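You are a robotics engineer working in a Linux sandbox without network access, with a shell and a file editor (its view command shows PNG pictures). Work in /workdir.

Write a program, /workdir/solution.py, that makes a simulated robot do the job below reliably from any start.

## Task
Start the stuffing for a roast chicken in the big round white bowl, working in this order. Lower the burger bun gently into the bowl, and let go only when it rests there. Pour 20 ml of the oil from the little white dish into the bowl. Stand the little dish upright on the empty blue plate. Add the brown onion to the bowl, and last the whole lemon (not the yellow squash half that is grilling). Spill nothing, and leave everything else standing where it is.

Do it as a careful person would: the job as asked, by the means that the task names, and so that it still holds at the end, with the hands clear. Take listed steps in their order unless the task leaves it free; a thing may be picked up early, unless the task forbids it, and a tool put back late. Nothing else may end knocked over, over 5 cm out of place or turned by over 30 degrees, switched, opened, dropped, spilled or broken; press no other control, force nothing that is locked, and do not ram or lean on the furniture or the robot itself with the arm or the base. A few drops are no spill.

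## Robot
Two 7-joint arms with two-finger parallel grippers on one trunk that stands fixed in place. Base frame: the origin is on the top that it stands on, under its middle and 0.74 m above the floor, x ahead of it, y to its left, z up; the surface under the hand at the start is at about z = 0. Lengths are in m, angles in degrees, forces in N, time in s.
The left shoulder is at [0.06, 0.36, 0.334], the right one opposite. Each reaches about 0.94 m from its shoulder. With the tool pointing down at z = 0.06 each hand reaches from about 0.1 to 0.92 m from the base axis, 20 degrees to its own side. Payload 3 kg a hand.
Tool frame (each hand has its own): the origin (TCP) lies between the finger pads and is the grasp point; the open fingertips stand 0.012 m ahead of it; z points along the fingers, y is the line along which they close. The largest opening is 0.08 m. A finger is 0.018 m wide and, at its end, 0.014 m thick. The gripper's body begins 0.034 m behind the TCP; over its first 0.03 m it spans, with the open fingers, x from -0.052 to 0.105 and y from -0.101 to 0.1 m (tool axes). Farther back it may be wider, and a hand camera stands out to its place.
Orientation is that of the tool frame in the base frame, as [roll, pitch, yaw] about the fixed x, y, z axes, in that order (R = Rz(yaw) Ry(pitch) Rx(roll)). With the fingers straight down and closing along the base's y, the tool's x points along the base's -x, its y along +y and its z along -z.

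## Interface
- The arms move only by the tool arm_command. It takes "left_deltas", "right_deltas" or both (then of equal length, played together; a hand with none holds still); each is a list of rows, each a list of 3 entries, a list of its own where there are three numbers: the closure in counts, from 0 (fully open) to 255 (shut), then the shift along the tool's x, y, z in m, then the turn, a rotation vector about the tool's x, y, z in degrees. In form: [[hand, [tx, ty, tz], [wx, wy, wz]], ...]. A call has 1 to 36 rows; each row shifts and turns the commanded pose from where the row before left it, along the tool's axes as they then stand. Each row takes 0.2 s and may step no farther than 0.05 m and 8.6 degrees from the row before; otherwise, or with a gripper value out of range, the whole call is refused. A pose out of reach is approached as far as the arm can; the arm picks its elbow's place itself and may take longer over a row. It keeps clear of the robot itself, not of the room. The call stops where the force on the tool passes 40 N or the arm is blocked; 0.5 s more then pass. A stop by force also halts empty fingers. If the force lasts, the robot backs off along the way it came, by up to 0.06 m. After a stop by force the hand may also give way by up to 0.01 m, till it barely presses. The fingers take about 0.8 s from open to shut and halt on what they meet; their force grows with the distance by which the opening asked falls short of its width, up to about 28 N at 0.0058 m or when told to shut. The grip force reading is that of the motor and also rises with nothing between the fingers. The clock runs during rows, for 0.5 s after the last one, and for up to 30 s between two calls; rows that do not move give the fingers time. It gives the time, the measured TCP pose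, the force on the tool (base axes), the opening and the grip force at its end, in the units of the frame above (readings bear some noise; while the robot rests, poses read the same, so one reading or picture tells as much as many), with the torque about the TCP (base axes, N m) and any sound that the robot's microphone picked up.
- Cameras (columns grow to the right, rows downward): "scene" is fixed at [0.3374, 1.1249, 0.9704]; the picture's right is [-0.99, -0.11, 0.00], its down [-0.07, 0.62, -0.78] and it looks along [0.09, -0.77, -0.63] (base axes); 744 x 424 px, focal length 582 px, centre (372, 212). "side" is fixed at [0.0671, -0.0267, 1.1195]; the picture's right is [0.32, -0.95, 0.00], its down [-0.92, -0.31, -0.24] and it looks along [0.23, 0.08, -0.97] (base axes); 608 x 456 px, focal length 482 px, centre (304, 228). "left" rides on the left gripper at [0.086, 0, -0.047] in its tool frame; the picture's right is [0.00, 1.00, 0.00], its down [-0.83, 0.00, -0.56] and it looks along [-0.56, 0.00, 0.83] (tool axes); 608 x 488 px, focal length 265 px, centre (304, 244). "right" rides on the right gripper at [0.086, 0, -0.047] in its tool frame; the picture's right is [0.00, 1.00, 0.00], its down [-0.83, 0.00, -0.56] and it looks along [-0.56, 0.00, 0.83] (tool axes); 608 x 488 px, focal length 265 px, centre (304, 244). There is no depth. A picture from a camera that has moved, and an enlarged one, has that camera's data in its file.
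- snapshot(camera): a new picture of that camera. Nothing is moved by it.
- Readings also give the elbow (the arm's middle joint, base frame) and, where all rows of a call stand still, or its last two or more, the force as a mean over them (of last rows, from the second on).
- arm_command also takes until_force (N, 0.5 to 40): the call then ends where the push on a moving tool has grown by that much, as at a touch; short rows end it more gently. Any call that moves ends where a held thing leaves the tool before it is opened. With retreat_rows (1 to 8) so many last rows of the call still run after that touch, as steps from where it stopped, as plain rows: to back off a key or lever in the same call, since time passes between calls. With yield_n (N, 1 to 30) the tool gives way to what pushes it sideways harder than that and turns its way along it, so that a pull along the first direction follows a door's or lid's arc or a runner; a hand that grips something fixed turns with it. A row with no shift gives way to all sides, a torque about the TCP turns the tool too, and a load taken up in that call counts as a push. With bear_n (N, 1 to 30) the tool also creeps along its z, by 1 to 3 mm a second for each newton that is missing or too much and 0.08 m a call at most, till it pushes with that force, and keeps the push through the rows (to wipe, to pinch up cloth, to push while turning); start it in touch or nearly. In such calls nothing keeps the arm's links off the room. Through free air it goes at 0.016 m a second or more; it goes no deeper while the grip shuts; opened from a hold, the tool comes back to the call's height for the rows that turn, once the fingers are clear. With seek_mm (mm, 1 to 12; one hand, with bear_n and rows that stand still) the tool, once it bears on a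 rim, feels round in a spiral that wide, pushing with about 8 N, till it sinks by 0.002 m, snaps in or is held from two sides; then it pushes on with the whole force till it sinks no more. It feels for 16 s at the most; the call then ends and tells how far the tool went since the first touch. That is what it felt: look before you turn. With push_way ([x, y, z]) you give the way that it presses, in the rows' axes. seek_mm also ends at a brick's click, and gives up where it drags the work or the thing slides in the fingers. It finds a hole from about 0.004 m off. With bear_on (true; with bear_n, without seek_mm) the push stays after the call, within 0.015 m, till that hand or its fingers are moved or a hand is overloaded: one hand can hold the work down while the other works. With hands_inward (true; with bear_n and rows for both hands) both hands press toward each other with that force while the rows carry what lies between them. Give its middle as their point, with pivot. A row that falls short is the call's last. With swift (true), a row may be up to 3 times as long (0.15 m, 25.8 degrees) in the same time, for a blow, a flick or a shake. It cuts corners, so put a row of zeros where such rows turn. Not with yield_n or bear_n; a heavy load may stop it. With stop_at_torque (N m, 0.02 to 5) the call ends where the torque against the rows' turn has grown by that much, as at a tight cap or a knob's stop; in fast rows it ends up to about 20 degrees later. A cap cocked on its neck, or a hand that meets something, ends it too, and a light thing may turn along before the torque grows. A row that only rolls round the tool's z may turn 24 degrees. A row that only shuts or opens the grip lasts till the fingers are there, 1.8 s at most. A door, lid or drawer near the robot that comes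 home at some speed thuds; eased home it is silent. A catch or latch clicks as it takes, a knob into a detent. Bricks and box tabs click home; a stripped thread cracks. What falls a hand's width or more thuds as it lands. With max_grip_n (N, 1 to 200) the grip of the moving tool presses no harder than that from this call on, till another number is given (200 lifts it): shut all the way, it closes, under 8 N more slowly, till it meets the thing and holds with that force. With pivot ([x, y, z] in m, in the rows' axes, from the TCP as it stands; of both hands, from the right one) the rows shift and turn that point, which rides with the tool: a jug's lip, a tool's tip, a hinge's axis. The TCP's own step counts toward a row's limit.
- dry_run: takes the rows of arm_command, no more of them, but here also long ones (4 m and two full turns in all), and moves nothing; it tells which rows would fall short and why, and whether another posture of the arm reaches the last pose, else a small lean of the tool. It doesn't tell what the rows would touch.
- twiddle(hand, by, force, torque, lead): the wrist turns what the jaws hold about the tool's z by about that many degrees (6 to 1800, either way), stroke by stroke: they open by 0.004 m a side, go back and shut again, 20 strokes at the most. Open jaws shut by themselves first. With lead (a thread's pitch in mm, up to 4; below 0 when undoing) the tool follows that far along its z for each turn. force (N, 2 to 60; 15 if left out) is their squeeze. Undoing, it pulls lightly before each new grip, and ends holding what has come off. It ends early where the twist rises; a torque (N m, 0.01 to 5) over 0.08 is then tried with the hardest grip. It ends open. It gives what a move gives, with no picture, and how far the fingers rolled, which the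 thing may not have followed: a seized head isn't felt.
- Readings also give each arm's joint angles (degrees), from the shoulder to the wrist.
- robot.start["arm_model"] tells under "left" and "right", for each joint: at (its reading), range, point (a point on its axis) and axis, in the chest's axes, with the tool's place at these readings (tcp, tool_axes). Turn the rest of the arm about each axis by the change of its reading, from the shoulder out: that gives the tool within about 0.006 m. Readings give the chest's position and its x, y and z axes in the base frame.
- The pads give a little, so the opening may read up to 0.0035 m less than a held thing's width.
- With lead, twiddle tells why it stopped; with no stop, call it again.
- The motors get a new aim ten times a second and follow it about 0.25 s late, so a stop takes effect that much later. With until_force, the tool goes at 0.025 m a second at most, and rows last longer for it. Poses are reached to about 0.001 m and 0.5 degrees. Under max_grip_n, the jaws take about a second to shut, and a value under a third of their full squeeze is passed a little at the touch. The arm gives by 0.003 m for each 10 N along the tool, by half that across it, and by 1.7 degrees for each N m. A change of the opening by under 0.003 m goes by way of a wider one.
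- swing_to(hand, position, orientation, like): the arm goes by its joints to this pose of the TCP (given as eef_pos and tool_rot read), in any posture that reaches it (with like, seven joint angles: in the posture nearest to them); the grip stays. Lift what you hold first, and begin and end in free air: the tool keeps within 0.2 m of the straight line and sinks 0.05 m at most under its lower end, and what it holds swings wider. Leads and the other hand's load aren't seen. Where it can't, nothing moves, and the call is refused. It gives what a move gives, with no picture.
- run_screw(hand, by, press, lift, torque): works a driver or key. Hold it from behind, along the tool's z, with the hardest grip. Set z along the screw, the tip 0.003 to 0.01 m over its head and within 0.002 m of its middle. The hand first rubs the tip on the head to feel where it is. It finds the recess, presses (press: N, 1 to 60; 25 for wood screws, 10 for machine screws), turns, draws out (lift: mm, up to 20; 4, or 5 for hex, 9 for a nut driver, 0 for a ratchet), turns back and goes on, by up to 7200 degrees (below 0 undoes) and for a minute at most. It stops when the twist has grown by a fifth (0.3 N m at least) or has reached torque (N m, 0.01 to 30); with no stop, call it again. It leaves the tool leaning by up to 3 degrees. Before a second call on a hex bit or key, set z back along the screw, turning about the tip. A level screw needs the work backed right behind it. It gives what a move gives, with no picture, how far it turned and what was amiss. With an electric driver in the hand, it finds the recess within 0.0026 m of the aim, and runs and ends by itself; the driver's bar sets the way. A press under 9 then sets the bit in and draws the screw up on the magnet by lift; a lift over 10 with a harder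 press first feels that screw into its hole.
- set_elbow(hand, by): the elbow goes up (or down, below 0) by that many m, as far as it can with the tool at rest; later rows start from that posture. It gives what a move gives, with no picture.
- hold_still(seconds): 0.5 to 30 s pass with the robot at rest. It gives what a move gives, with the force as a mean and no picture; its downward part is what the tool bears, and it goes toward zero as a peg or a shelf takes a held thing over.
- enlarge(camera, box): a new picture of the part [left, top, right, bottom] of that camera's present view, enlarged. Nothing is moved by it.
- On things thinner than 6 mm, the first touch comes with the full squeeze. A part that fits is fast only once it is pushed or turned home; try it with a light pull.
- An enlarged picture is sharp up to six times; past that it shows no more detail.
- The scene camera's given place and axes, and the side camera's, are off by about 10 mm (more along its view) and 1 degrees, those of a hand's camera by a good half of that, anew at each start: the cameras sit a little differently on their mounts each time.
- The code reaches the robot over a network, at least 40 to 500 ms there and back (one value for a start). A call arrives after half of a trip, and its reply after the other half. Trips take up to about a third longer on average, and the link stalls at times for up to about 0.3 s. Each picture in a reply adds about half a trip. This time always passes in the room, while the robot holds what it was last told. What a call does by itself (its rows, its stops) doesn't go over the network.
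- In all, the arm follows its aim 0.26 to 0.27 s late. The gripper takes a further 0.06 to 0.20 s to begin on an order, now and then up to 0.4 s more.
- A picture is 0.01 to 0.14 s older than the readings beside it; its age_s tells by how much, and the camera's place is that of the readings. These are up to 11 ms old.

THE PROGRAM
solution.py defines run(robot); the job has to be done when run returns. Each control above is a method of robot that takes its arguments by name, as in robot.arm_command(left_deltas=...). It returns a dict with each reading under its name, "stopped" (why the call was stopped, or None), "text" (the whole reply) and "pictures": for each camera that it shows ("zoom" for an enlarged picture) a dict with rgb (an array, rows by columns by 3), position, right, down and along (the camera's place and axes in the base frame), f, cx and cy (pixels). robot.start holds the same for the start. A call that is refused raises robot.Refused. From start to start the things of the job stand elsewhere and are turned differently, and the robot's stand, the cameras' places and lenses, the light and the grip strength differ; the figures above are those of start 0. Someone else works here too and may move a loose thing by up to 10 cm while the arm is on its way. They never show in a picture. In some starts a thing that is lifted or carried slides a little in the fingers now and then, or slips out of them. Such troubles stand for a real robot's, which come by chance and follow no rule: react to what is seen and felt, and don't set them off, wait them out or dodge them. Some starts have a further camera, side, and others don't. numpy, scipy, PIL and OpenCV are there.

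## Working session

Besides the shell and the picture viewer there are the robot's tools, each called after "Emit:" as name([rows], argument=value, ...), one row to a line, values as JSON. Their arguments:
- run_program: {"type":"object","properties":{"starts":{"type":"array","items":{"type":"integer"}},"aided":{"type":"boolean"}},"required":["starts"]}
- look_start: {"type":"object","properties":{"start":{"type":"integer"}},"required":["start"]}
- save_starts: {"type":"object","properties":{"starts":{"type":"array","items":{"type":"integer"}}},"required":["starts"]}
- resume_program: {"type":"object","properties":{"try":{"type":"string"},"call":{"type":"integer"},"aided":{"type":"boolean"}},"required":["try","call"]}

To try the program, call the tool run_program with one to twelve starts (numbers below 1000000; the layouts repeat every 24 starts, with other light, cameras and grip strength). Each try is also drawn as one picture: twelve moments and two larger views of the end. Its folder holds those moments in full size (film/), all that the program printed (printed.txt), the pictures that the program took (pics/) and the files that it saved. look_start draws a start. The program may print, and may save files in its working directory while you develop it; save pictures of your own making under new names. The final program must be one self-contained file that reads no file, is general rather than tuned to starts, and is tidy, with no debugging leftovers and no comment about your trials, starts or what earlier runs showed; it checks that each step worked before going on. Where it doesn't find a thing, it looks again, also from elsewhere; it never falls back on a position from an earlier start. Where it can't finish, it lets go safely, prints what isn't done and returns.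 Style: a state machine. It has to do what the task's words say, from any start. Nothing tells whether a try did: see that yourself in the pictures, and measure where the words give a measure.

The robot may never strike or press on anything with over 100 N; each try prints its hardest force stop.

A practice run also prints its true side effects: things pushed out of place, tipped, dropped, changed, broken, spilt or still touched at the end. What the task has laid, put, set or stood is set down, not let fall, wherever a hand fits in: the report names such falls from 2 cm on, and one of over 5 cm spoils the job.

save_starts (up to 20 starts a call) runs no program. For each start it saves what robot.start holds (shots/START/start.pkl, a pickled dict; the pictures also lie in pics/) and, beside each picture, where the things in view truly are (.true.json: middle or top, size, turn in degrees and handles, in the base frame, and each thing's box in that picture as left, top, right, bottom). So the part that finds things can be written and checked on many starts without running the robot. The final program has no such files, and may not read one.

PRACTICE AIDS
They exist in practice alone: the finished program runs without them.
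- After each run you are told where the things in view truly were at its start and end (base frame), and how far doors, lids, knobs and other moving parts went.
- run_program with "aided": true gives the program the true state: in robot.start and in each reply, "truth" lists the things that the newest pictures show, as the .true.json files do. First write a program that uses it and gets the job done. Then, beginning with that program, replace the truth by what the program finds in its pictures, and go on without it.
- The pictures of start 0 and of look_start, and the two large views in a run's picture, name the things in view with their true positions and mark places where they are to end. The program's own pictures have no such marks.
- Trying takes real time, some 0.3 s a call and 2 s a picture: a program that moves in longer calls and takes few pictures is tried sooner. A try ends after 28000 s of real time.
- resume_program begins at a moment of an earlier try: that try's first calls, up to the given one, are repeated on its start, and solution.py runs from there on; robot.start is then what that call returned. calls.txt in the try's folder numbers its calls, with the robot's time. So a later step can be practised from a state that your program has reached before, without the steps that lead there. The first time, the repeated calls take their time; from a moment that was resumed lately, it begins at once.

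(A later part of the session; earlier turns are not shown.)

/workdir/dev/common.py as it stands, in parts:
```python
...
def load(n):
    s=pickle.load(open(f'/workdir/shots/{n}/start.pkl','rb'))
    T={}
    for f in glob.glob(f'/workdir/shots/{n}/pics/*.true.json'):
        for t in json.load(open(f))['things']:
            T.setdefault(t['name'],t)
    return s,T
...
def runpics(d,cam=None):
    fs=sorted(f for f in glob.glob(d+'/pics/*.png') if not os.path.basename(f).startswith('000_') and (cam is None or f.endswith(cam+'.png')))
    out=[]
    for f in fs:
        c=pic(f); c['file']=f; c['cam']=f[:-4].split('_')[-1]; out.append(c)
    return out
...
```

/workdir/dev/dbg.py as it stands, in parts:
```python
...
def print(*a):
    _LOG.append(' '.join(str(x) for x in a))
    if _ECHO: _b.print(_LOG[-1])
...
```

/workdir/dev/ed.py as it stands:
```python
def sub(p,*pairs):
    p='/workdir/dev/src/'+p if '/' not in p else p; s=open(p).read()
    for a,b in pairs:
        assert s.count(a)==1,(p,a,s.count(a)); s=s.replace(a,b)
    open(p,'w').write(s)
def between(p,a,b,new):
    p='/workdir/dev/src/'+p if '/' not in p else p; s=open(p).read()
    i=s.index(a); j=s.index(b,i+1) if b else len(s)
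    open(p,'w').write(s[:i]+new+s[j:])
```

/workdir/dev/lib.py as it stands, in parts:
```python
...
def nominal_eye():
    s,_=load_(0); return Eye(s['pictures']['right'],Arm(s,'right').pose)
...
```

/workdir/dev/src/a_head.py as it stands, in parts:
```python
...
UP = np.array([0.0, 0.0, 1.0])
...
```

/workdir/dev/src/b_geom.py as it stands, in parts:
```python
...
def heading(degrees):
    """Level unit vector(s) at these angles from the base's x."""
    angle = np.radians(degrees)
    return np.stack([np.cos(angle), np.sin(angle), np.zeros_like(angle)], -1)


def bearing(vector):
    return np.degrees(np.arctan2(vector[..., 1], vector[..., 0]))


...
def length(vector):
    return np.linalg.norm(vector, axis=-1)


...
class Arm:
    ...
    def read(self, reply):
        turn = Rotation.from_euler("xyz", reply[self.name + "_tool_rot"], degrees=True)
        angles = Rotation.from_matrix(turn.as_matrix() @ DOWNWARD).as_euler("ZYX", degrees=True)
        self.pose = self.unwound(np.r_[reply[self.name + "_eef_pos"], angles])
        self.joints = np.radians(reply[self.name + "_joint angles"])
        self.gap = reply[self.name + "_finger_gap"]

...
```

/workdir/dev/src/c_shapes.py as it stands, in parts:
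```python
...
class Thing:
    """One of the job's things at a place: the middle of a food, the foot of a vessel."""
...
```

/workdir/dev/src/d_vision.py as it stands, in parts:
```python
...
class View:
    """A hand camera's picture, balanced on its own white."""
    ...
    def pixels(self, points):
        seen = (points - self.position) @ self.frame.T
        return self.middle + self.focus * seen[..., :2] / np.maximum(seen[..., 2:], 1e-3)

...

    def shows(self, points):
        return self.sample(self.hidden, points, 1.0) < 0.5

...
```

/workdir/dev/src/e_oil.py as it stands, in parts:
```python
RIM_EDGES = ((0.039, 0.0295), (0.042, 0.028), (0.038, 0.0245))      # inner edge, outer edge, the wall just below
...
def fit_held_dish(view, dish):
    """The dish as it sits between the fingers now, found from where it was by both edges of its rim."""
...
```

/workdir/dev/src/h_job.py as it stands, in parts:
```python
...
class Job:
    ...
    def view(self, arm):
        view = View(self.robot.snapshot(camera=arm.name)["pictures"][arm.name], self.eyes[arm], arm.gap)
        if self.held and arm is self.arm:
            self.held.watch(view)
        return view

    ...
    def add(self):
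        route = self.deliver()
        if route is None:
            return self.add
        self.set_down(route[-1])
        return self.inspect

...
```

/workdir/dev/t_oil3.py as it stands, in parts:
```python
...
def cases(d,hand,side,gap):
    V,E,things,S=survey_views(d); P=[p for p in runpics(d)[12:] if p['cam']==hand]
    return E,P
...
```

```bash
cd /workdir && cat dev/common.py | head -60; cat > dev/oilcases.py <<'E'
exec(open('/workdir/dev/lib.py').read())
import pickle
def oilcases(pattern):
    out=[]
    for d in sorted(glob.glob(pattern)):
        try: C=pickle.load(open(d+'/cases.pkl','rb'))
        except FileNotFoundError: continue
        P=runpics(d); used=set()
        for c in C:
            e=nominal_eye(); e.__dict__.update(c['eye'])
            for i,p in enumerate(P):
                if p['cam']!=c['hand'] or i in used: continue
                given=np.array([p[k] for k in('right','down','along')]); tool=Rotation.from_matrix(given.T@e.given_frame).as_matrix()
                if length(np.array(p['position'])-tool@e.given_place-c['tcp'])<2e-4 and (not used or i>max(used)):
                    used.add(i); c=dict(c,pic=p,view=View(p,e,c['gap']),dir=d); out.append(c); break
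    return out
def grip_thing(c):
    v=c['view']; o,a=c['gripped']; return Thing('dish',v.tcp+v.tool@o,v.tool@a)
def crop(c,im,k=3):
    v=c['view']; u=v.pixels(grip_thing(c).at+.02*UP); x0,y0=int(u[0]-135)*k,int(u[1]-95)*k
    im=cv2.copyMakeBorder(im,600,600,600,600,cv2.BORDER_CONSTANT)
    return im[y0+600:y0+600+200*k,x0+600:x0+600+270*k]
E
cat > /tmp/t.py <<'E'
exec(open('/workdir/dev/oilcases.py').read())
C=oilcases('runs/03[24]_start*'); print(len(C))
ims=[]
for d,n in (('034_start17',44),('034_start18',44),('034_start22',44),('032_start22',81),('034_start20',49),('032_start17',90)):
    c=[c for c in C if d in c['dir'] and c['n']==n][0]; v=c['view']
    th=fit_held_dish(v,grip_thing(c))
    im=cv2.resize(c['pic']['rgb'],None,fx=3,fy=3,interpolation=cv2.INTER_CUBIC)
    sp=Rotation.align_vectors([th.axis],[UP])[0].apply(heading(np.arange(0.,360,12)))
    for (r,z),col in zip(RIM_EDGES,((255,0,0),(0,0,255))):
        for q in v.pixels(th.at+z*th.axis+r*sp): cv2.circle(im,tuple(((q+.5)*3).astype(int)),2,col,-1)
    ims.append(crop(c,im))
cv2.imwrite('/tmp/a.png',np.vstack([np.hstack(ims[i:i+2]) for i in (0,2,4)])[:,:,::-1])
E
python3 /tmp/t.py
```

```text
import pickle, json, glob, os, numpy as np
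def load(n):
    s=pickle.load(open(f'/workdir/shots/{n}/start.pkl','rb'))
    T={}
    for f in glob.glob(f'/workdir/shots/{n}/pics/*.true.json'):
        for t in json.load(open(f))['things']:
            T.setdefault(t['name'],t)
    return s,T
import cv2
def pic(path):
    c=json.load(open(path[:-4]+'.json')); c={k:(np.array(v) if isinstance(v,list) else v) for k,v in c.items()}
    c['rgb']=cv2.imread(path)[:,:,::-1].copy(); return c
def rays(c,uv):
    uv=np.atleast_2d(uv).astype(float)
    d=c['along']+np.outer((uv[:,0]-c['cx'])/c['f'],c['right'])+np.outer((uv[:,1]-c['cy'])/c['f'],c['down'])
    return d/np.linalg.norm(d,axis=1)[:,None]
def proj(c,P):
    d=np.atleast_2d(P)-c['position']; z=d@c['along']
    return np.stack([c['cx']+c['f']*(d@c['right'])/z,c['cy']+c['f']*(d@c['down'])/z],1)
def rectify(c,o,u,v,ur,vr,s=4000):
    U,V=np.meshgrid(np.arange(ur[0],ur[1],1/s),np.arange(vr[1],vr[0],-1/s))
    P=np.array(o)+U[...,None]*np.array(u)+V[...,None]*np.array(v)
    q=proj(c,P.reshape(-1,3)).reshape(U.shape+(2,)).astype(np.float32)
    im=cv2.remap(c['rgb'],q[...,0]-.5,q[...,1]-.5,cv2.INTER_CUBIC)
    for a in np.arange(np.ceil(ur[0]*100),ur[1]*100):
        x=int((a/100-ur[0])*s); cv2.line(im,(x,0),(x,im.shape[0]),(255,0,0) if a%5==0 else (120,120,255),1); cv2.putText(im,'%d'%a,(x+2,10),0,0.35,(255,0,0))
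    for a in np.arange(np.ceil(vr[0]*100),vr[1]*100):
        y=int((vr[1]-a/100)*s); cv2.line(im,(0,y),(im.shape[1],y),(255,0,0) if a%5==0 else (120,120,255),1); cv2.putText(im,'%d'%a,(2,y-2),0,0.35,(255,0,0))
    return im
def save(n,im): cv2.imwrite(n,np.ascontiguousarray(im[:,:,::-1]))
def runpics(d,cam=None):
    fs=sorted(f for f in glob.glob(d+'/pics/*.png') if not os.path.basename(f).startswith('000_') and (cam is None or f.endswith(cam+'.png')))
    out=[]
    for f in fs:
        c=pic(f); c['file']=f; c['cam']=f[:-4].split('_')[-1]; out.append(c)
    return out
def tile(ims,cols,scale=1):
    ims=[cv2.resize(np.ascontiguousarray(i if i.ndim==3 else np.dstack([i]*3)).astype(np.uint8),None,fx=scale,fy=scale,interpolation=cv2.INTER_AREA if scale<1 else cv2.INTER_CUBIC) for i in ims]
    h=max(i.shape[0] for i in ims); w=max(i.shape[1] for i in ims)
    out=np.zeros(((len(ims)+cols-1)//cols*h,cols*w,3),np.uint8)
    for k,i in enumerate(ims): out[k//cols*h:k//cols*h+i.shape[0],k%cols*w:k%cols*w+i.shape[1]]=i
    return out
66
```

View /tmp/a.png

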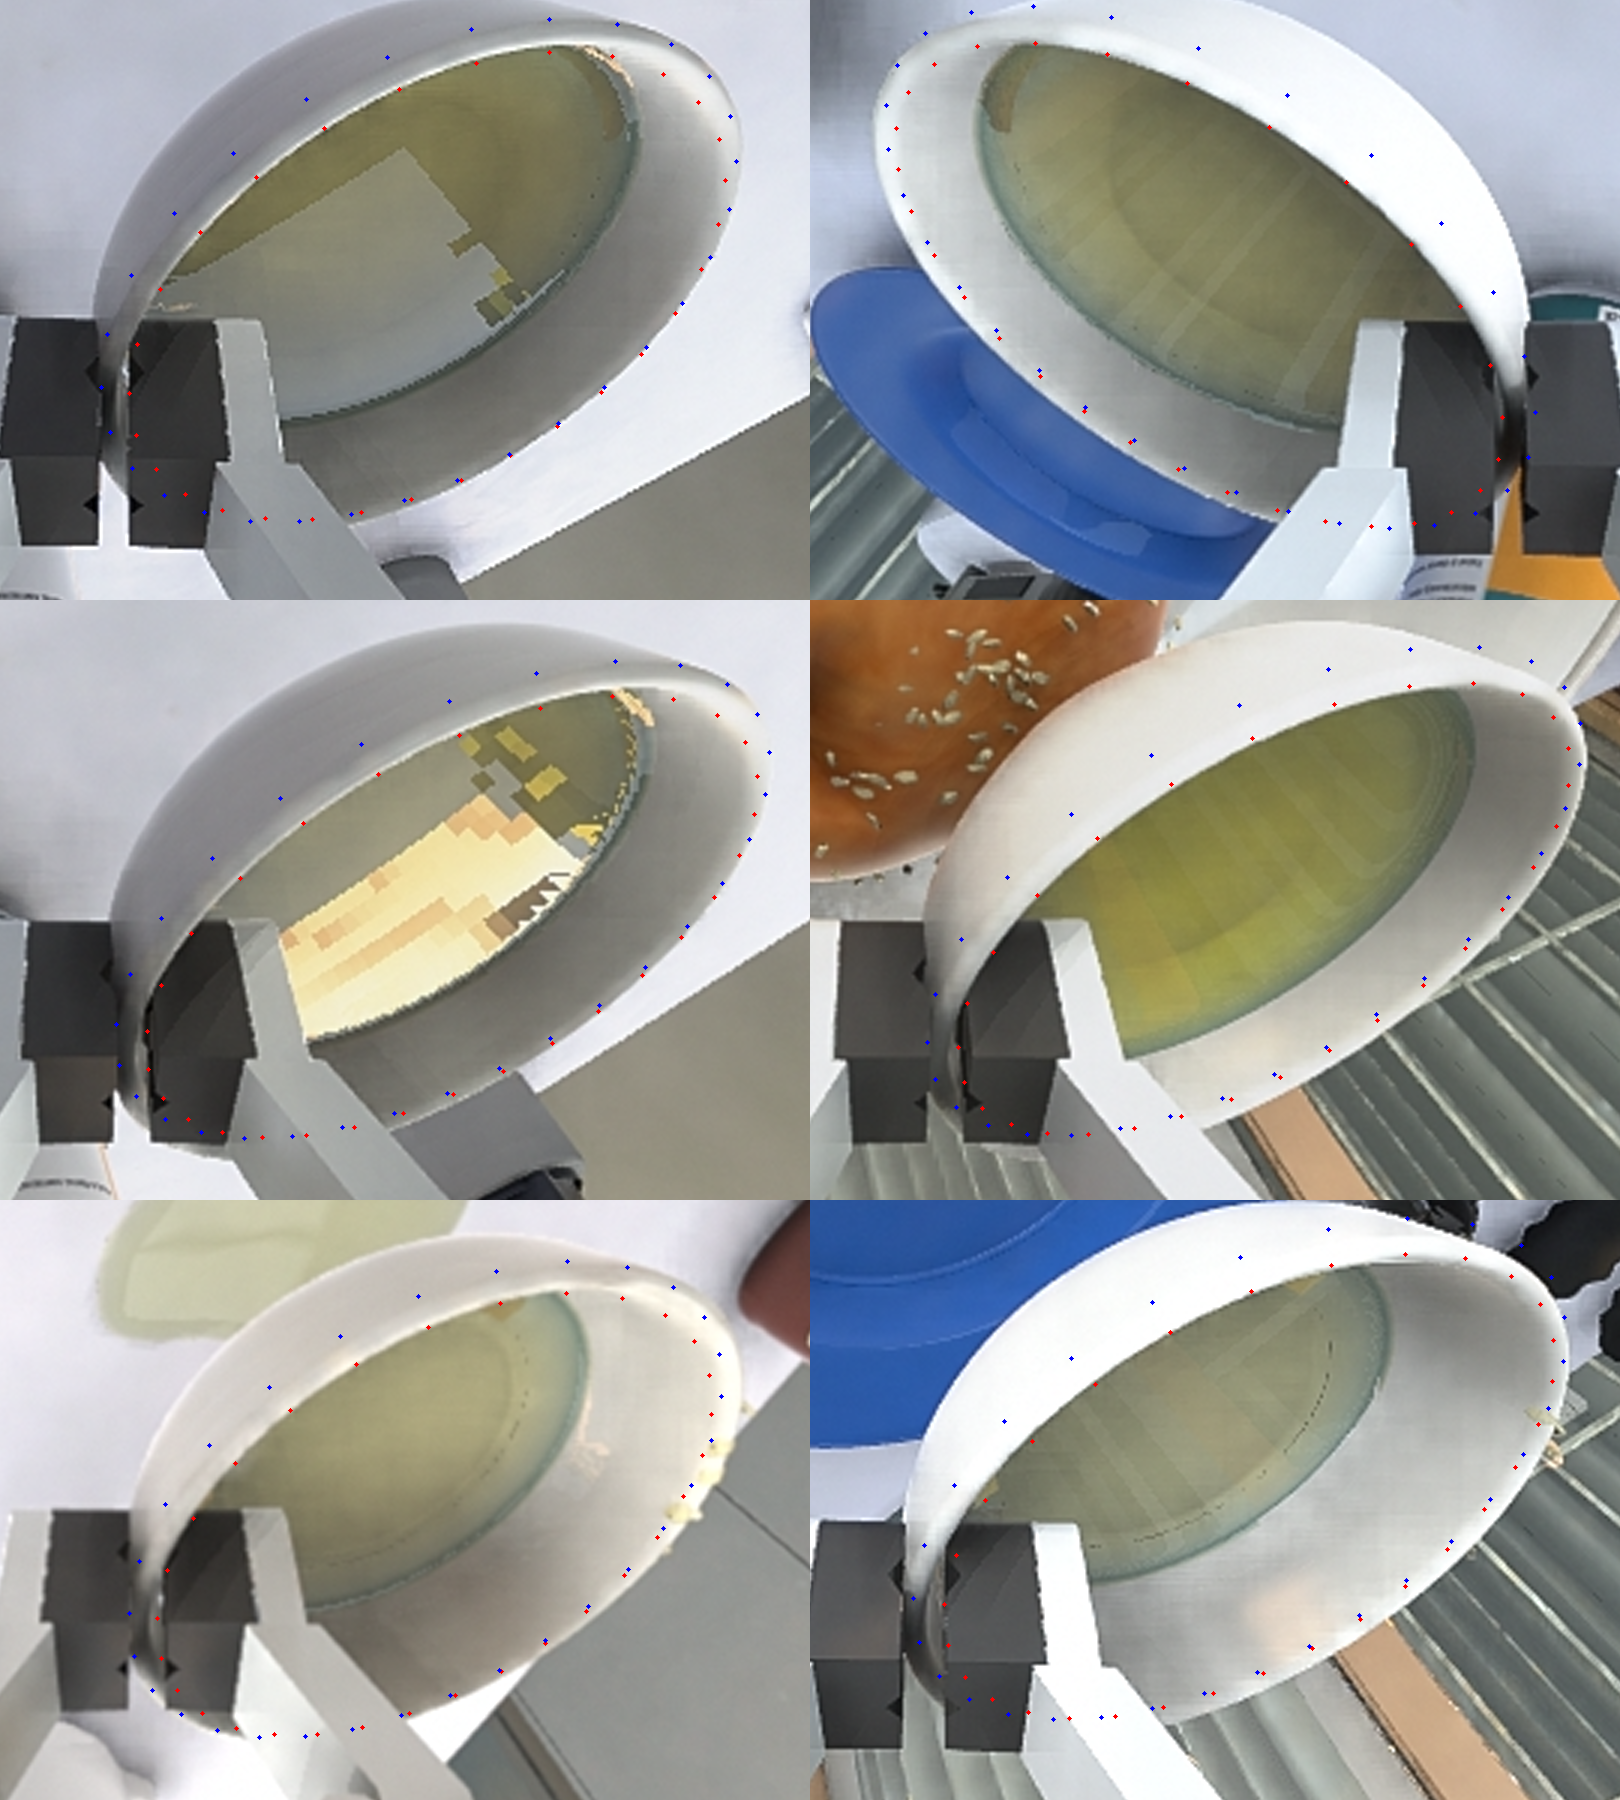

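```bash
cd /workdir && cat > dev/t_oil4.py <<'E'
exec(open('/workdir/dev/oilcases.py').read())
TUBES=np.array([(0.0405,0.0285,0.0017),(0.0165,0.027,0.025)])
def spokes_of(axis,step=4.): return Rotation.align_vectors([axis],[UP])[0].apply(heading(np.arange(0.,360.,step)))
def dish_edges(view,dish,TUBES):
    spokes=spokes_of(dish.axis); sight=view.position-dish.at
    eye=spokes@sight+1j*(dish.axis@sight)
    def graze(tube,way):
        c=tube[0]+1j*tube[1]; d=eye-c
        return c+tube[2]*np.exp(1j*(np.angle(d)+way*np.arccos(np.minimum(tube[2]/np.abs(d),1))))
    lip,belly,inner=graze(TUBES[0],-1),graze(TUBES[1],-1),graze(TUBES[0],1)
    outer=np.where(belly.imag<TUBES[0][1]-.004,belly,lip)
    near=eye.real>0.04
    e=np.r_[outer,inner[near]]; s=np.r_[spokes,spokes[near]]
    kind=np.r_[np.where(belly.imag<TUBES[0][1]-.004,1,0),2*np.ones(near.sum(),int)]
    P=dish.at+e.real[:,None]*s+e.imag[:,None]*dish.axis
    return P,np.cross(dish.axis,s),kind
def measure(view,P,T,kind,reach):
    px=view.pixels(P); t=view.pixels(P+.001*T)-px; n=t[:,::-1]*[-1,1]/length(t)[:,None]
    steps=np.arange(-reach,reach+.01,.25)
    L=px[:,None]+steps[:,None]*n[:,None]
    prof=np.stack([ndimage.map_coordinates(np.sqrt(view.colour[...,k]),L.T[::-1],order=1,mode='nearest').T for k in range(3)],-1)
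    g=ndimage.gaussian_filter1d(prof,2,axis=1,order=1)*4
    m=length(g); m[kind==2]=(g[kind==2][...,2]*SIGN)
    m=m*np.exp(-(steps/reach/1.2)**2)
    k=m.argmax(1); ok=(k>0)&(k<len(steps)-1)&(m.max(1)>.004)&view.shows(P)
    return px+steps[k][:,None]*n,n,ok,m.max(1)
SIGN=1
doubt=np.array([0.003,0.001,0.008,0.14,0.07])
def moved(view,dish,v):
    R=Rotation.from_rotvec((v*doubt)[3:]@view.tool.T[:2])
    return Thing('dish',view.tcp+view.tool@(v*doubt)[:3]+R.apply(dish.at-view.tcp),R.apply(dish.axis))
def refine(view,dish,TUBES,reaches=(6,3,2)):
    for reach in reaches:
        P,T,kind=dish_edges(view,dish,TUBES); q,n,ok,m=measure(view,P,T,kind,reach)
        def f(v):
            R=Rotation.from_rotvec((v*doubt)[3:]@view.tool.T[:2])
            return np.r_[((view.pixels(view.tcp+view.tool@(v*doubt)[:3]+R.apply(P-view.tcp))-q)*n).sum(1)[ok],.1*v]
        r=least_squares(f,np.zeros(5),loss='cauchy',f_scale=reach/6); dish=moved(view,dish,r.x)
    dish.quality=np.sum(np.abs(r.fun[:-5])<.7)/view.shows(P).sum()
    return dish,(q,n,ok,kind,r.fun[:-5])
def overlay(c,th,TUBES):
    v=c['view']; im=cv2.resize(c['pic']['rgb'],None,fx=3,fy=3,interpolation=cv2.INTER_CUBIC)
    P,T,kind=dish_edges(v,th,TUBES)
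    for q,k in zip(v.pixels(P),kind): cv2.circle(im,tuple(((q+.5)*3).astype(int)),1,[(255,0,0),(0,0,255),(255,0,255)][k],-1)
    return crop(c,im)
if __name__=='__main__':
    C=oilcases('runs/03[24]_start*'); ims=[]
    for d,n in (('034_start17',44),('034_start18',44),('034_start22',44),('032_start22',81),('034_start20',49),('032_start17',90)):
        c=[c for c in C if d in c['dir'] and c['n']==n][0]; v=c['view']
        th=fit_held_dish(v,grip_thing(c)); th,(q,nn,ok,kind,res)=refine(v,th,TUBES)
        print(d,n,th.quality.round(2),(c['true']*1e3).round(1),c['tilt'],((th.at+.015*th.axis-v.tcp)@v.tool*1e3).round(1),np.degrees(np.arccos(th.axis[2])).round(1),[(ok&(kind==k)).sum() for k in range(3)],[np.median(res[kind[ok]==k]).round(2) for k in range(3)])
        ims.append(overlay(c,th,TUBES))
    cv2.imwrite('/tmp/a.png',np.vstack([np.hstack(ims[i:i+2]) for i in (0,2,4)])[:,:,::-1])
E
python3 dev/t_oil4.py
```

```text
034_start17 44 0.84 [-1.3 34.8 30.4] 3 [-3.4 36.1 31.1] 3.1 [np.int64(37), np.int64(27), np.int64(24)] [np.float64(0.0), np.float64(0.14), np.float64(-0.26)]
034_start18 44 0.74 [ -0.9 -33.8  28.9] 2 [ -0.6 -34.9  29.4] 1.7 [np.int64(37), np.int64(27), np.int64(23)] [np.float64(-0.03), np.float64(0.87), np.float64(-0.13)]
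034_start22 44 0.83 [-0.4 34.4 24.8] 0 [-2.9 36.6 27. ] 1.4 [np.int64(32), np.int64(27), np.int64(22)] [np.float64(-0.03), np.float64(0.13), np.float64(-0.37)]
032_start22 81 0.77 [ 0.2 33.9 24.8] 0 [-0.4 35.  25. ] 0.6 [np.int64(34), np.int64(27), np.int64(21)] [np.float64(0.01), np.float64(0.29), np.float64(-0.03)]
034_start20 49 0.83 [-1.3 32.7 24.8] 0 [-2.2 36.1 26.2] 1.8 [np.int64(34), np.int64(27), np.int64(22)] [np.float64(-0.02), np.float64(-0.17), np.float64(0.03)]
032_start17 90 0.74 [-0.2 34.  29. ] 1 [-1.1 35.6 28.5] 1.5 [np.int64(36), np.int64(27), np.int64(23)] [np.float64(-0.01), np.float64(0.78), np.float64(-0.23)]
```

```bash
cd /workdir && cat > /tmp/cal.py <<'E'
__name__='x'
exec(open('/workdir/dev/t_oil4.py').read())
C=oilcases('runs/03[234]_start*'); print(len(C))
for c in C: c['th']=fit_held_dish(c['view'],grip_thing(c))
def tubes(p): return np.array([(.0422-p[0],.030-p[0],p[0]),(p[1]-p[3],p[2],p[3])])
p=np.array([.0017,.0415,.027,.025])
for it in range(5):
    A=np.zeros((4,4)); b=np.zeros(4); Q=[]
    for c in C:
        v=c['view']; th,(q,n,ok,kind,res)=refine(v,c['th'],tubes(p),(6,3,2) if it==0 else (3,2)); c['th']=th
        P,T,kind=dish_edges(v,th,tubes(p)); q,n,ok,m=measure(v,P,T,kind,2); Q.append(th.quality)
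        def f(w):
            P2,_,k2=dish_edges(v,th,tubes(p+w[5:]))
            if len(P2)!=len(P): P2=P
            P2=np.where((k2==kind)[:,None],P2,P) if len(k2)==len(kind) else P
            R=Rotation.from_rotvec((w[:5]*doubt)[3:]@v.tool.T[:2])
            return ((v.pixels(v.tcp+v.tool@(w[:5]*doubt)[:3]+R.apply(P2-v.tcp))-q)*n).sum(1)[ok]
        r0=f(np.zeros(9)); h=np.r_[[1e-3]*5,[1e-6]*4]
        J=np.stack([(f(np.eye(9)[k]*h[k])-r0)/h[k] for k in range(9)],1); W=1/(1+(r0/.5)**2)
        H=J.T@(J*W[:,None]); g=J.T@(W*r0); H[:5,:5]+=.01*np.eye(5)
        K=H[5:,:5]@np.linalg.inv(H[:5,:5]); A+=H[5:,5:]-K@H[:5,5:]; b+=g[5:]-K@g[:5]
    p=p-np.linalg.solve(A+np.eye(4)*1e6,b); print(p*1e3,np.mean(Q))
print(tubes(p))
E=[]
for c in C:
    v=c['view']; th=c['th']; e=((th.at+.015*th.axis-v.tcp)@v.tool-c['true'])*1e3; s=np.sign(c['true'][1])
    away=heading(bearing(th.at-v.tcp)); tl=np.degrees(th.axis@away); sd=np.degrees(th.axis@v.tool[:,0])
    E.append([e[0],e[1]*s,e[2],tl,sd])
    if c['n'] in range(40,42) or c['n'] in range(75,79) or c['tilt']>1: print(c['dir'][5:],c['n'],th.quality.round(2),np.round(E[-1],1),c['tilt'],(c['true'][2]*1e3).round(1))
print(np.mean(E,0),np.std(E,0))
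E
python3 /tmp/cal.py
```

```text
98
[ 1.643  41.3926 26.8751 24.2209] 0.8641533055623355
[ 1.5963 41.305  26.7    23.5944] 0.9006174996278759
[ 1.5496 41.2492 26.5629 23.2123] 0.9080439626740652
[ 1.4943 41.2212 26.4583 22.9827] 0.9069959828125471
[ 1.4318 41.2241 26.4046 22.9039] 0.9094812612967256
[[0.0408 0.0286 0.0014]
 [0.0183 0.0264 0.0229]]
032_start17 77 0.93 [-0.6  0.4 -1.2 -0.6 -0.1] 0 25.0
032_start18 75 0.78 [ 1.  -0.7 -1.2  0.2 -0.4] 1 24.7
032_start18 78 0.89 [ 1.3 -1.5 -1.5  0.2 -0.5] 1 24.9
032_start19 77 0.87 [-0.   1.  -1.   0.2  0.2] 1 25.0
032_start20 76 0.84 [-0.4 -1.1 -1.3 -0.4  0. ] 0 25.3
032_start21 75 0.92 [-0.2 -0.8 -0.8 -0.5 -0.9] 1 26.3
032_start21 78 0.91 [ 0.3 -0.9 -1.  -0.2 -0.9] 1 26.3
032_start21 84 0.91 [ 0.5 -1.4 -1.4 -0.4 -0.9] 2 26.7
032_start22 78 0.88 [ 0.5  0.4 -1.2  0.6  0. ] 0 25.2
032_start23 75 0.86 [-0.5  0.9 -0.1  1.   0.7] 1 24.7
032_start23 78 0.96 [-0.2 -0.8 -1.7  1.4  0.4] 1 25.4
033_start17 36 0.8 [-0.8  1.3 -1.7 -0.2 -0.9] 2 27.6
033_start17 41 0.99 [-0.5  0.8 -2.3  0.2 -1.1] 1 27.1
033_start18 41 0.98 [ 0.6  0.8 -1.1  0.9  1.1] 1 26.1
033_start18 50 0.9 [ 0.9  0.4 -0.9  1.3  1.1] 2 25.8
033_start19 40 0.95 [-0.2 -0.1 -1.8 -0.8  0. ] 1 25.2
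033_start20 40 0.78 [-0.3  2.2 -0.4  0.1  0.4] 0 24.8
033_start21 41 0.99 [ 0.9 -0.  -1.3  0.   0.6] 1 25.2
033_start22 41 0.98 [ 0.1  1.2 -1.   1.   0.4] 1 25.0
033_start23 41 0.95 [ 0.7 -0.1 -1.7  0.9  1.5] 1 26.7
033_start23 44 0.96 [ 1.1 -0.2 -1.7  2.   0.2] 2 29.5
033_start23 50 0.93 [ 0.6 -0.3 -1.7  5.4  0.2] 5 37.6
033_start3 36 0.81 [-0.6  0.2  0.3  0.  -0.8] 2 26.5
033_start3 41 0.92 [ 0.4  0.2 -0.7  1.5 -1.7] 3 28.7
033_start3 44 0.93 [ 0.5  0.5 -0.4  1.3 -1.7] 3 28.3
034_start17 41 0.98 [-0.  -0.  -2.   0.9  2.9] 3 30.7
034_start17 44 0.86 [-0.9  0.2 -0.9 -0.1  2.8] 3 30.4
034_start17 50 0.93 [ 0.2 -0.6 -1.8  2.   2.9] 2 30.2
034_start18 41 0.97 [ 0.7  0.3 -1.   2.1  0.4] 2 29.2
034_start18 44 1.0 [ 0.9  0.4 -0.7  2.1  0.3] 2 28.9
034_start18 50 0.98 [ 0.1  0.2 -1.1  1.9  0.3] 2 29.2
034_start19 41 0.96 [-0.1  0.6 -0.8 -0.2  0.6] 0 24.9
034_start20 40 0.91 [-1.   2.1  1.  -0.7  0.9] 0 24.1
034_start22 41 1.0 [ 0.3  0.7 -0.9 -0.2  0.4] 0 25.4
034_start23 41 0.86 [-1.2  1.8  0.5 -0.7  0.6] 0 24.4
[-0.0742  0.2423 -0.9434  0.2024  0.2242] [0.7079 0.9583 0.7906 0.9275 0.7827]
```

```bash
cd /workdir; cat dev/exp_dish6.py; head -c 1500 runs/029_start11/log.txt | tail -c 300; grep -v "^    #\|truth\|TRUTH" runs/029_start11/log.txt | head -30; for d in runs/03[234]_start*; do echo -n "$d "; grep -A1 "watch" $d/log.txt | grep -o "gap [0-9.]*" | head -1 | tr '\n' ' '; grep -o "watch #[0-9]* true([-0-9,]*)" $d/log.txt | sed 's/.*,//;s/)//' | tr '\n' ' '; echo; done
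```

```text
CONF={'z178f16':(.0178,16),'z178full':(.0178,200),'z200f10':(.020,10)}
def run(robot):
    global _SPY,_JOB
    _SPY=_Spy(robot); _JOB=J=Job(_SPY); J.survey(); J.todo.remove('bun')
    arm=J.arm=J.arms[1]; J.stand_aside(J.arms[0]); J.swing(arm,arm.over(J.room['dish'].at))
    route=J.reachable(*J.grip_costs(arm,'dish')); side=np.sign(route[-1,5]); toward0=route[-1,3]+90*side
    def state():
        t=_SPY.raw['dish']; c=np.array(t['centre']); return ((c-arm.pose[:3])@axes(arm.pose))[2]*1e3,t.get('tilt',0) or 0,c
    home=state()[2]*[1,1,0]; first=True; rng=np.random.default_rng(int(home[0]*1e3)); out={k:[] for k in CONF}
    for grip in range(60):
        T=_SPY.last['t']; _SPY.n=0; key=list(CONF)[grip%len(CONF)]; z,force=CONF[key]
        if T>620: break
        toward=toward0+rng.uniform(-20,20); c=state()[2]*[1,1,0]
        if state()[1]>10 or length(c-home)>.08: break
        pose=lambda c: arm.unwound(backed(leaning(c+z*UP-(.0376+.29*(z-.0178))*heading(toward),toward,16,side),.012))
        g=pose(c); arm.opening=.02
        if first: J.travel(backed(g,.04)); first=False
        J.play({arm:[backed(g,.025),g]},(.012,7))
        arm.opening=.005; J.play({arm:[]},max_grip_n=8)
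        arm.opening=0; J.play({arm:[]},max_grip_n=force); f=J.rest(.5); g0=arm.gap; z0=state()[0]
        if g0<.0065:
            J.play({arm:[shifted(g,.06*UP)]},SLOW); a=state(); b=a
            if arm.gap>.001: J.play({arm:[shifted(pose(home),(.06-a[2][2]+.0165)*UP)]},(.012,3),True); b=state()
            out[key].append('.' if max(a[0],b[0])-z0<1.8 and z0<27+1e3*(z-.0178) else '[%d g%.1f %.0f>%.0f>%.0f]'%(grip,g0*1e3,z0,a[0],b[0]))
        else: out[key].append('W')
        arm.opening=.02; J.play({arm:[]}); J.play({arm:[backed(arm.aim,.025)]},(.014,3))
    for k,v in out.items(): _b.print(k,len(v),''.join(v))
runs/032_start17 25 25 25 25 29 29 
runs/032_start18 25 25 25 25 24 25 
runs/032_start19 26 25 25 25 25 25 
runs/032_start20 25 25 25 25 25 25 
runs/032_start21 25 26 26 27 27 27 
runs/032_start22 25 25 25 25 25 25 
runs/032_start23 26 25 25 25 25 25 
runs/033_start17 gap 4.4 28 27 27 27 
runs/033_start18 gap 3.2 25 26 26 26 
runs/033_start19 gap 4.5 24 25 25 24 
runs/033_start20 gap 4.3 24 25 25 24 
runs/033_start21 gap 3.0 25 25 25 29 
runs/033_start22 gap 3.5 25 25 24 25 
runs/033_start23 gap 3.1 25 27 29 38 
runs/033_start3 gap 3.1 26 29 28 28 
runs/034_start17 gap 3.1 25 31 30 30 
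runs/034_start18 gap 3.3 26 29 29 29 
runs/034_start19 gap 5.1 25 25 25 25 
runs/034_start20 gap 4.0 25 24 24 25 
runs/034_start22 gap 4.1 25 25 25 25 
runs/034_start23 gap 4.7 25 24 25 25 head: cannot open 'runs/029_start11/log.txt' for reading: No such file or directory
grep: runs/029_start11/log.txt: No such file or directory
```

```bash
cd /workdir && cat > dev/slides.py <<'E'
import re,sys
for d in sys.argv[1:]:
    L=open(d+'/log.txt').read().split('\n'); i=[k for k,l in enumerate(L) if 'watch' in l]
    if not i: continue
    out=[]
    for l in L[i[0]-4:i[-1]+1]:
        m=re.search(r'gap ([\d.]+)/',l)
        if m and (not out or out[-1]!=m.group(1)): out.append(m.group(1))
        m=re.search(r'watch #\d+ true\(.*?,(\d+)\)',l)
        if m: out.append('[%s]'%m.group(1))
    print(d[5:],' '.join(out))
E
python3 dev/slides.py runs/026_start* runs/03[234]_start*; cat runs/029_start*/printed.txt runs/028_start*/printed.txt | cut -c1-400
```

```text
026_start14 6.0 4.6 4.7 [24] 4.7 [24] 4.7 [25] 4.7 4.6 [25] 4.6 [25] 4.6 [25]
026_start16 4.3 4.5 4.0 [25] 4.0 [25] 4.0 [26] 4.0 3.9 [25] 4.0 [25] 4.0 [25]
026_start18 3.1 [26] 3.5 3.1 19.3 80.2 20.1 5.0 4.4 0.0 20.0 19.3 20.0 80.0 79.9 20.1 6.0 3.1 [25] 3.1 3.2 3.0 [25] 3.0 [25] 3.0 [25] 3.0 [25] 3.0 [28]
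026_start6 3.9 [25] 3.9 [25] 3.9 [25] 3.9 [25] 3.9 [25] 3.9 [25]
026_start9 3.1 3.0 [25] 3.0 [25] 3.0 [25] 3.0 3.1 [25] 2.7 [29] 2.7 [29]
032_start17 4.7 [25] 4.7 [25] 4.7 [25] 4.7 [25] 4.4 [29] 4.4 [29]
032_start18 4.5 [25] 4.5 [25] 4.5 [25] 4.5 [25] 4.5 [24] 4.5 [25]
032_start19 3.8 [26] 4.0 [25] 4.0 [25] 4.0 [25] 4.0 [25] 4.0 [25]
032_start20 4.7 [25] 4.7 [25] 4.7 [25] 4.7 [25] 4.7 [25] 4.7 [25]
032_start21 4.6 [25] 3.7 [26] 3.7 [26] 3.7 [27] 3.7 [27] 3.7 [27]
032_start22 4.1 [25] 4.1 [25] 4.1 [25] 4.1 3.8 [25] 3.8 [25] 3.8 [25]
032_start23 3.3 [26] 3.2 [25] 3.2 [25] 3.2 3.1 [25] 3.1 [25] 3.1 [25]
033_start17 4.7 4.4 [28] 4.4 [27] 4.4 [27] 4.4 [27]
033_start18 3.5 3.6 [25] 3.2 [26] 3.2 [26] 3.2 [26]
033_start19 4.5 [24] 4.5 [25] 4.5 [25] 4.5 [24]
033_start20 4.3 [24] 4.3 [25] 4.3 [25] 4.3 [24]
033_start21 3.0 [25] 3.0 [25] 3.0 [25] 3.0 2.8 [29]
033_start22 3.5 [25] 3.5 [25] 3.5 [24] 3.5 3.3 [25]
033_start23 3.9 [25] 3.1 [27] 3.1 [29] 3.1 [38]
033_start3 4.4 3.9 [26] 3.9 3.1 [29] 3.1 [28] 3.1 3.0 [28]
034_start17 4.6 [25] 3.1 [31] 3.1 [30] 3.1 [30]
034_start18 3.4 3.9 [26] 3.3 [29] 3.3 [29] 3.3 [29]
034_start19 5.0 5.1 [25] 5.1 [25] 5.1 [25] 5.1 5.0 5.1 5.0 [25]
034_start20 4.3 [25] 4.0 [24] 4.0 [24] 4.0 [25]
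034_start22 4.1 [25] 4.1 [25] 4.1 [25] 4.1 [25]
034_start23 4.6 [25] 4.7 [24] 4.7 [25] 4.6 [25]
z178f16 14 ........[24 g4.9 26>76>76]..[33 g3.3 25>28>28]..
z178full 13 ......[19 g2.9 24>24>30]......
z200f10 13 ...[11 g4.4 26>69>69].........
z178f16 16 .....[15 g4.8 25>25>28].[21 g4.3 25>76>76]....[36 g3.8 25>79>79]...
z178full 16 [1 g4.2 25>72>72].............[43 g3.5 25>68>68].
z200f10 15 ...............
z178f16 14 .........[27 g4.1 25>84>84]....
z178full 13 [1 g4.4 25>71>71]...[13 g4.3 25>65>65]........
z200f10 13 ..[8 g4.2 27>72>72].[14 g4.4 26>73>73].[20 g3.0 26>72>72].[26 g3.8 26>83>83][29 g4.1 26>28>29]...
z178f16 14 ..[6 g4.7 25>27>27]..[15 g2.9 25>49>45]..[24 g4.7 25>28>27]...[36 g3.6 25>79>79].
z178full 14 .............[40 g2.8 25>25>27]
z200f10 14 .............[41 g4.1 28>74>74]
#0 t42 az-211 F0.3 z [25. 25. 26. 25. 76.] gap [4.5 4.5 4.5 4.5 0. ] tilt 0
#5 t134 az-226 F0.3 z [25. 24. 41.] gap [4.3 4.3 0.9] tilt 0
#6 t148 az-219 F0.2 z [25. 25. 25. 56.] gap [3.6 3.6 3.6 0. ] tilt 0
#13 t274 az-217 F0.0 z [25. 25. 25. 25. 74.] gap [3.7 3.7 3.7 3.7 0. ] tilt 0
#18 t363 az-214 F1.0 z [25.] gap [7.3] tilt 0
#23 t447 az-231 F0.2 z [24.] gap [8.] tilt 1
#25 t477 az-203 F2.8 z [25. 25. 25. 25. 28.] gap [4.9 4.9 4.9 4.9 4.6] tilt 1
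grips 35
#6 t179 az-131 F0.2 z [25. 24. 25. 44.] gap [4.5 4.5 4.5 5.8] tilt 23
#8 t221 az-128 F0.0 z [25.] gap [7.8] tilt 1
#9 t235 az-141 F0.4 z [25. 25. 40.] gap [3.9 3.9 0. ] tilt 0
#12 t294 az-131 F1.0 z [24.] gap [7.9] tilt 1
#14 t328 az-136 F0.5 z [24.] gap [7.5] tilt 0
#20 t448 az-129 F0.3 z [24.] gap [7.9] tilt 1
#24 t526 az-116 F0.2 z [25. 24. 25. 25. 80.] gap [3.5 3.5 3.5 3.5 0. ] tilt 0
#26 t567 az-115 F3.4 z [24. 25. 25. 25. 27.] gap [3.2 3.2 3.2 3.2 2.7] tilt 1
grips 30
#0 t44 az-70 F0.1 z [25. 25. 25. 45.] gap [3.9 3.9 3.9 5.5] tilt 21
#2 t86 az-91 F3.5 z [25. 26. 25. 25. 79.] gap [2.9 2.9 2.9 2.9 0.1] tilt 0
grips 30
```

```bash
cd /workdir && cp dev/src/e_oil.py dev/e_oil_old.py && cat > dev/src/e_oil.py <<'E'


# A dish's section, with points as radius + height * 1j: the circles of its lip and belly, and its inner wall.
DISH_LIP, DISH_BELLY = (0.0407 + 0.0285j, 0.0015), (0.0182 + 0.0265j, 0.023)
DISH_INSIDE = np.array([20 + 3j, 27.5 + 7.5j, 33 + 12.5j, 36.2 + 17.5j, 38 + 22.5j, 39 + 30j]) / 1000.0
OIL_AT_LEVEL = ((0.006, 0.0095, 0.0134, 0.019, 0.022), (0.0, 4.0, 15.0, 35.0, 47.0))       # m, and ml


def spokes_about(axis, step):
    return Rotation.align_vectors([axis], [UP])[0].apply(heading(np.arange(0.0, 360.0, step)))


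def dish_edges(dish, camera):
    """Points and directions of a dish's silhouette and of its near lip's inner edge, and which are the latter."""
    spokes = spokes_about(dish.axis, 4.0)
    eye = spokes @ (camera - dish.at) + 1j * dish.axis @ (camera - dish.at)
    lip, belly, inner = (centre + size * np.exp(1j * (np.angle(eye - centre) + way * np.arccos(size / abs(eye - centre))))
                         for (centre, size), way in ((DISH_LIP, -1), (DISH_BELLY, -1), (DISH_LIP, 1)))
    near = eye.real > DISH_LIP[0].real
    edges = np.r_[np.where(belly.imag < 0.0245, belly, lip), inner[near]][:, None]
    is_inner, spokes = np.arange(len(edges)) >= len(spokes), np.r_[spokes, spokes[near]]
    return dish.at + edges.real * spokes + edges.imag * dish.axis, np.cross(dish.axis, spokes), is_inner


def fit_held_dish(view, dish):
    """The dish between the fingers, from a close guess; its quality is the share found of its edges in view."""
    def motion(values):
        values = values * [0.003, 0.001, 0.008, 0.14, 0.07]       # shifts along and turns about the tool's axes
        return Rotation.from_rotvec(view.tool[:, :2] @ values[3:]), view.tcp + view.tool @ values[:3]

    def misses(values):
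        turn, pivot = motion(values)
        moved = view.pixels(pivot + turn.apply(points - view.tcp)) - pixels
        return np.r_[((moved * across).sum(1) - found)[usable], 0.1 * values]

    for reach in (7.0, 4.0, 2.0):
        points, along, is_inner = dish_edges(dish, view.position)
        pixels, steps = view.pixels(points), np.arange(-reach, reach + 0.1, 0.25)
        tangent = view.pixels(points + 0.001 * along) - pixels
        across = tangent[:, ::-1] * [-1, 1] / length(tangent)[:, None]
        slopes = view.colour_slopes(pixels[:, None] + steps[:, None] * across[:, None])
        marks = np.where(is_inner[:, None], slopes[..., 2], length(slopes)) * np.exp(-0.7 * (steps / reach) ** 2)
        found = steps[marks.argmax(1)]
        usable = view.shows(points) & (np.abs(found) < reach) & (marks.max(1) > 0.001)
        fit = least_squares(misses, np.zeros(5), loss="cauchy", f_scale=reach / 6, max_nfev=20)
        turn, pivot = motion(fit.x)
        quality = np.sum(np.abs(fit.fun[:-5]) < 0.7) / max(40, view.shows(points).sum())
        dish = Thing("dish", pivot + turn.apply(dish.at - view.tcp), turn.apply(dish.axis), quality)
    return dish


def oil_level(view, dish):
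    spokes = spokes_about(dish.axis, 4.0)
    spokes = spokes[spokes @ (dish.at - view.position) > 0.03, None]
    levels = np.arange(0.024, 0.004, -0.0001)
    heights = levels - np.interp(levels, DISH_INSIDE.imag, DISH_INSIDE.real) * spokes[..., 2] / dish.axis[2]
    radii = np.interp(heights, DISH_INSIDE.imag, DISH_INSIDE.real)
    points = dish.at + heights[..., None] * dish.axis + radii[..., None] * spokes
    points = points[view.shows(points).all(1)]
    return levels, view.colour_slopes(view.pixels(points))
E
python3 - <<'E'
exec(open('/workdir/dev/ed.py').read())
sub('d_vision.py',('''    def shows(self, points):''','''    def colour_slopes(self, lines):
        """How each colour changes from point to point along lines of pixels."""
        tones = [ndimage.map_coordinates(np.sqrt(plane), lines.T, order=1, mode="nearest") for plane in self.colour.T]
        return ndimage.gaussian_filter1d(np.transpose(tones), 2, axis=1, order=1)

    def shows(self, points):'''))
E
cat > /tmp/t.py <<'E'
exec(open('/workdir/dev/oilcases.py').read())
import time, matplotlib; matplotlib.use('Agg'); import matplotlib.pyplot as plt
C=oilcases('runs/03[234]_start*'); E=[]; fig,ax=plt.subplots(2,2,figsize=(14,9)); t0=time.time()
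for c in C:
    v=c['view']; g=grip_thing(c)
    F=[fit_held_dish(v,Thing('dish',g.at+s*v.tool[:,2],g.axis)) for s in (0,.005,.01,.015)]
    th=max(F,key=lambda t:t.quality)
    e=((th.at+.015*th.axis-v.tcp)@v.tool-c['true'])*1e3; s=np.sign(c['true'][1])
    away=heading(bearing(th.at-v.tcp)); tl=np.degrees(th.axis@away); sd=np.degrees(th.axis@v.tool[:,0])
    E.append([e[0],e[1]*s,e[2],tl,sd,th.quality,np.hypot(tl,sd)-c['tilt']])
    if th.quality<.7 or abs(e).max()>2.6: print(c['dir'],c['n'],np.round(E[-1],2),[round(f.quality,2) for f in F])
    lv,sl=oil_level(v,th)
    ax[0,int(c['poured'])].plot(lv*1e3,np.tanh(length(sl)/.012).mean(0),lw=.5); ax[1,int(c['poured'])].plot(lv*1e3,np.tanh(-sl[...,0]/.008).mean(0),lw=.5)
print(np.mean(E,0),np.std(E,0),(time.time()-t0)/len(C)); plt.tight_layout(); plt.savefig('/tmp/a.png',dpi=80)
E
python3 /tmp/t.py
```

```text
Traceback (most recent call last):
  File "/tmp/t.py", line 2, in <module>
    import time, matplotlib; matplotlib.use('Agg'); import matplotlib.pyplot as plt
    ^^^^^^^^^^^^^^^^^^^^^^^
ModuleNotFoundError: No module named 'matplotlib'
```

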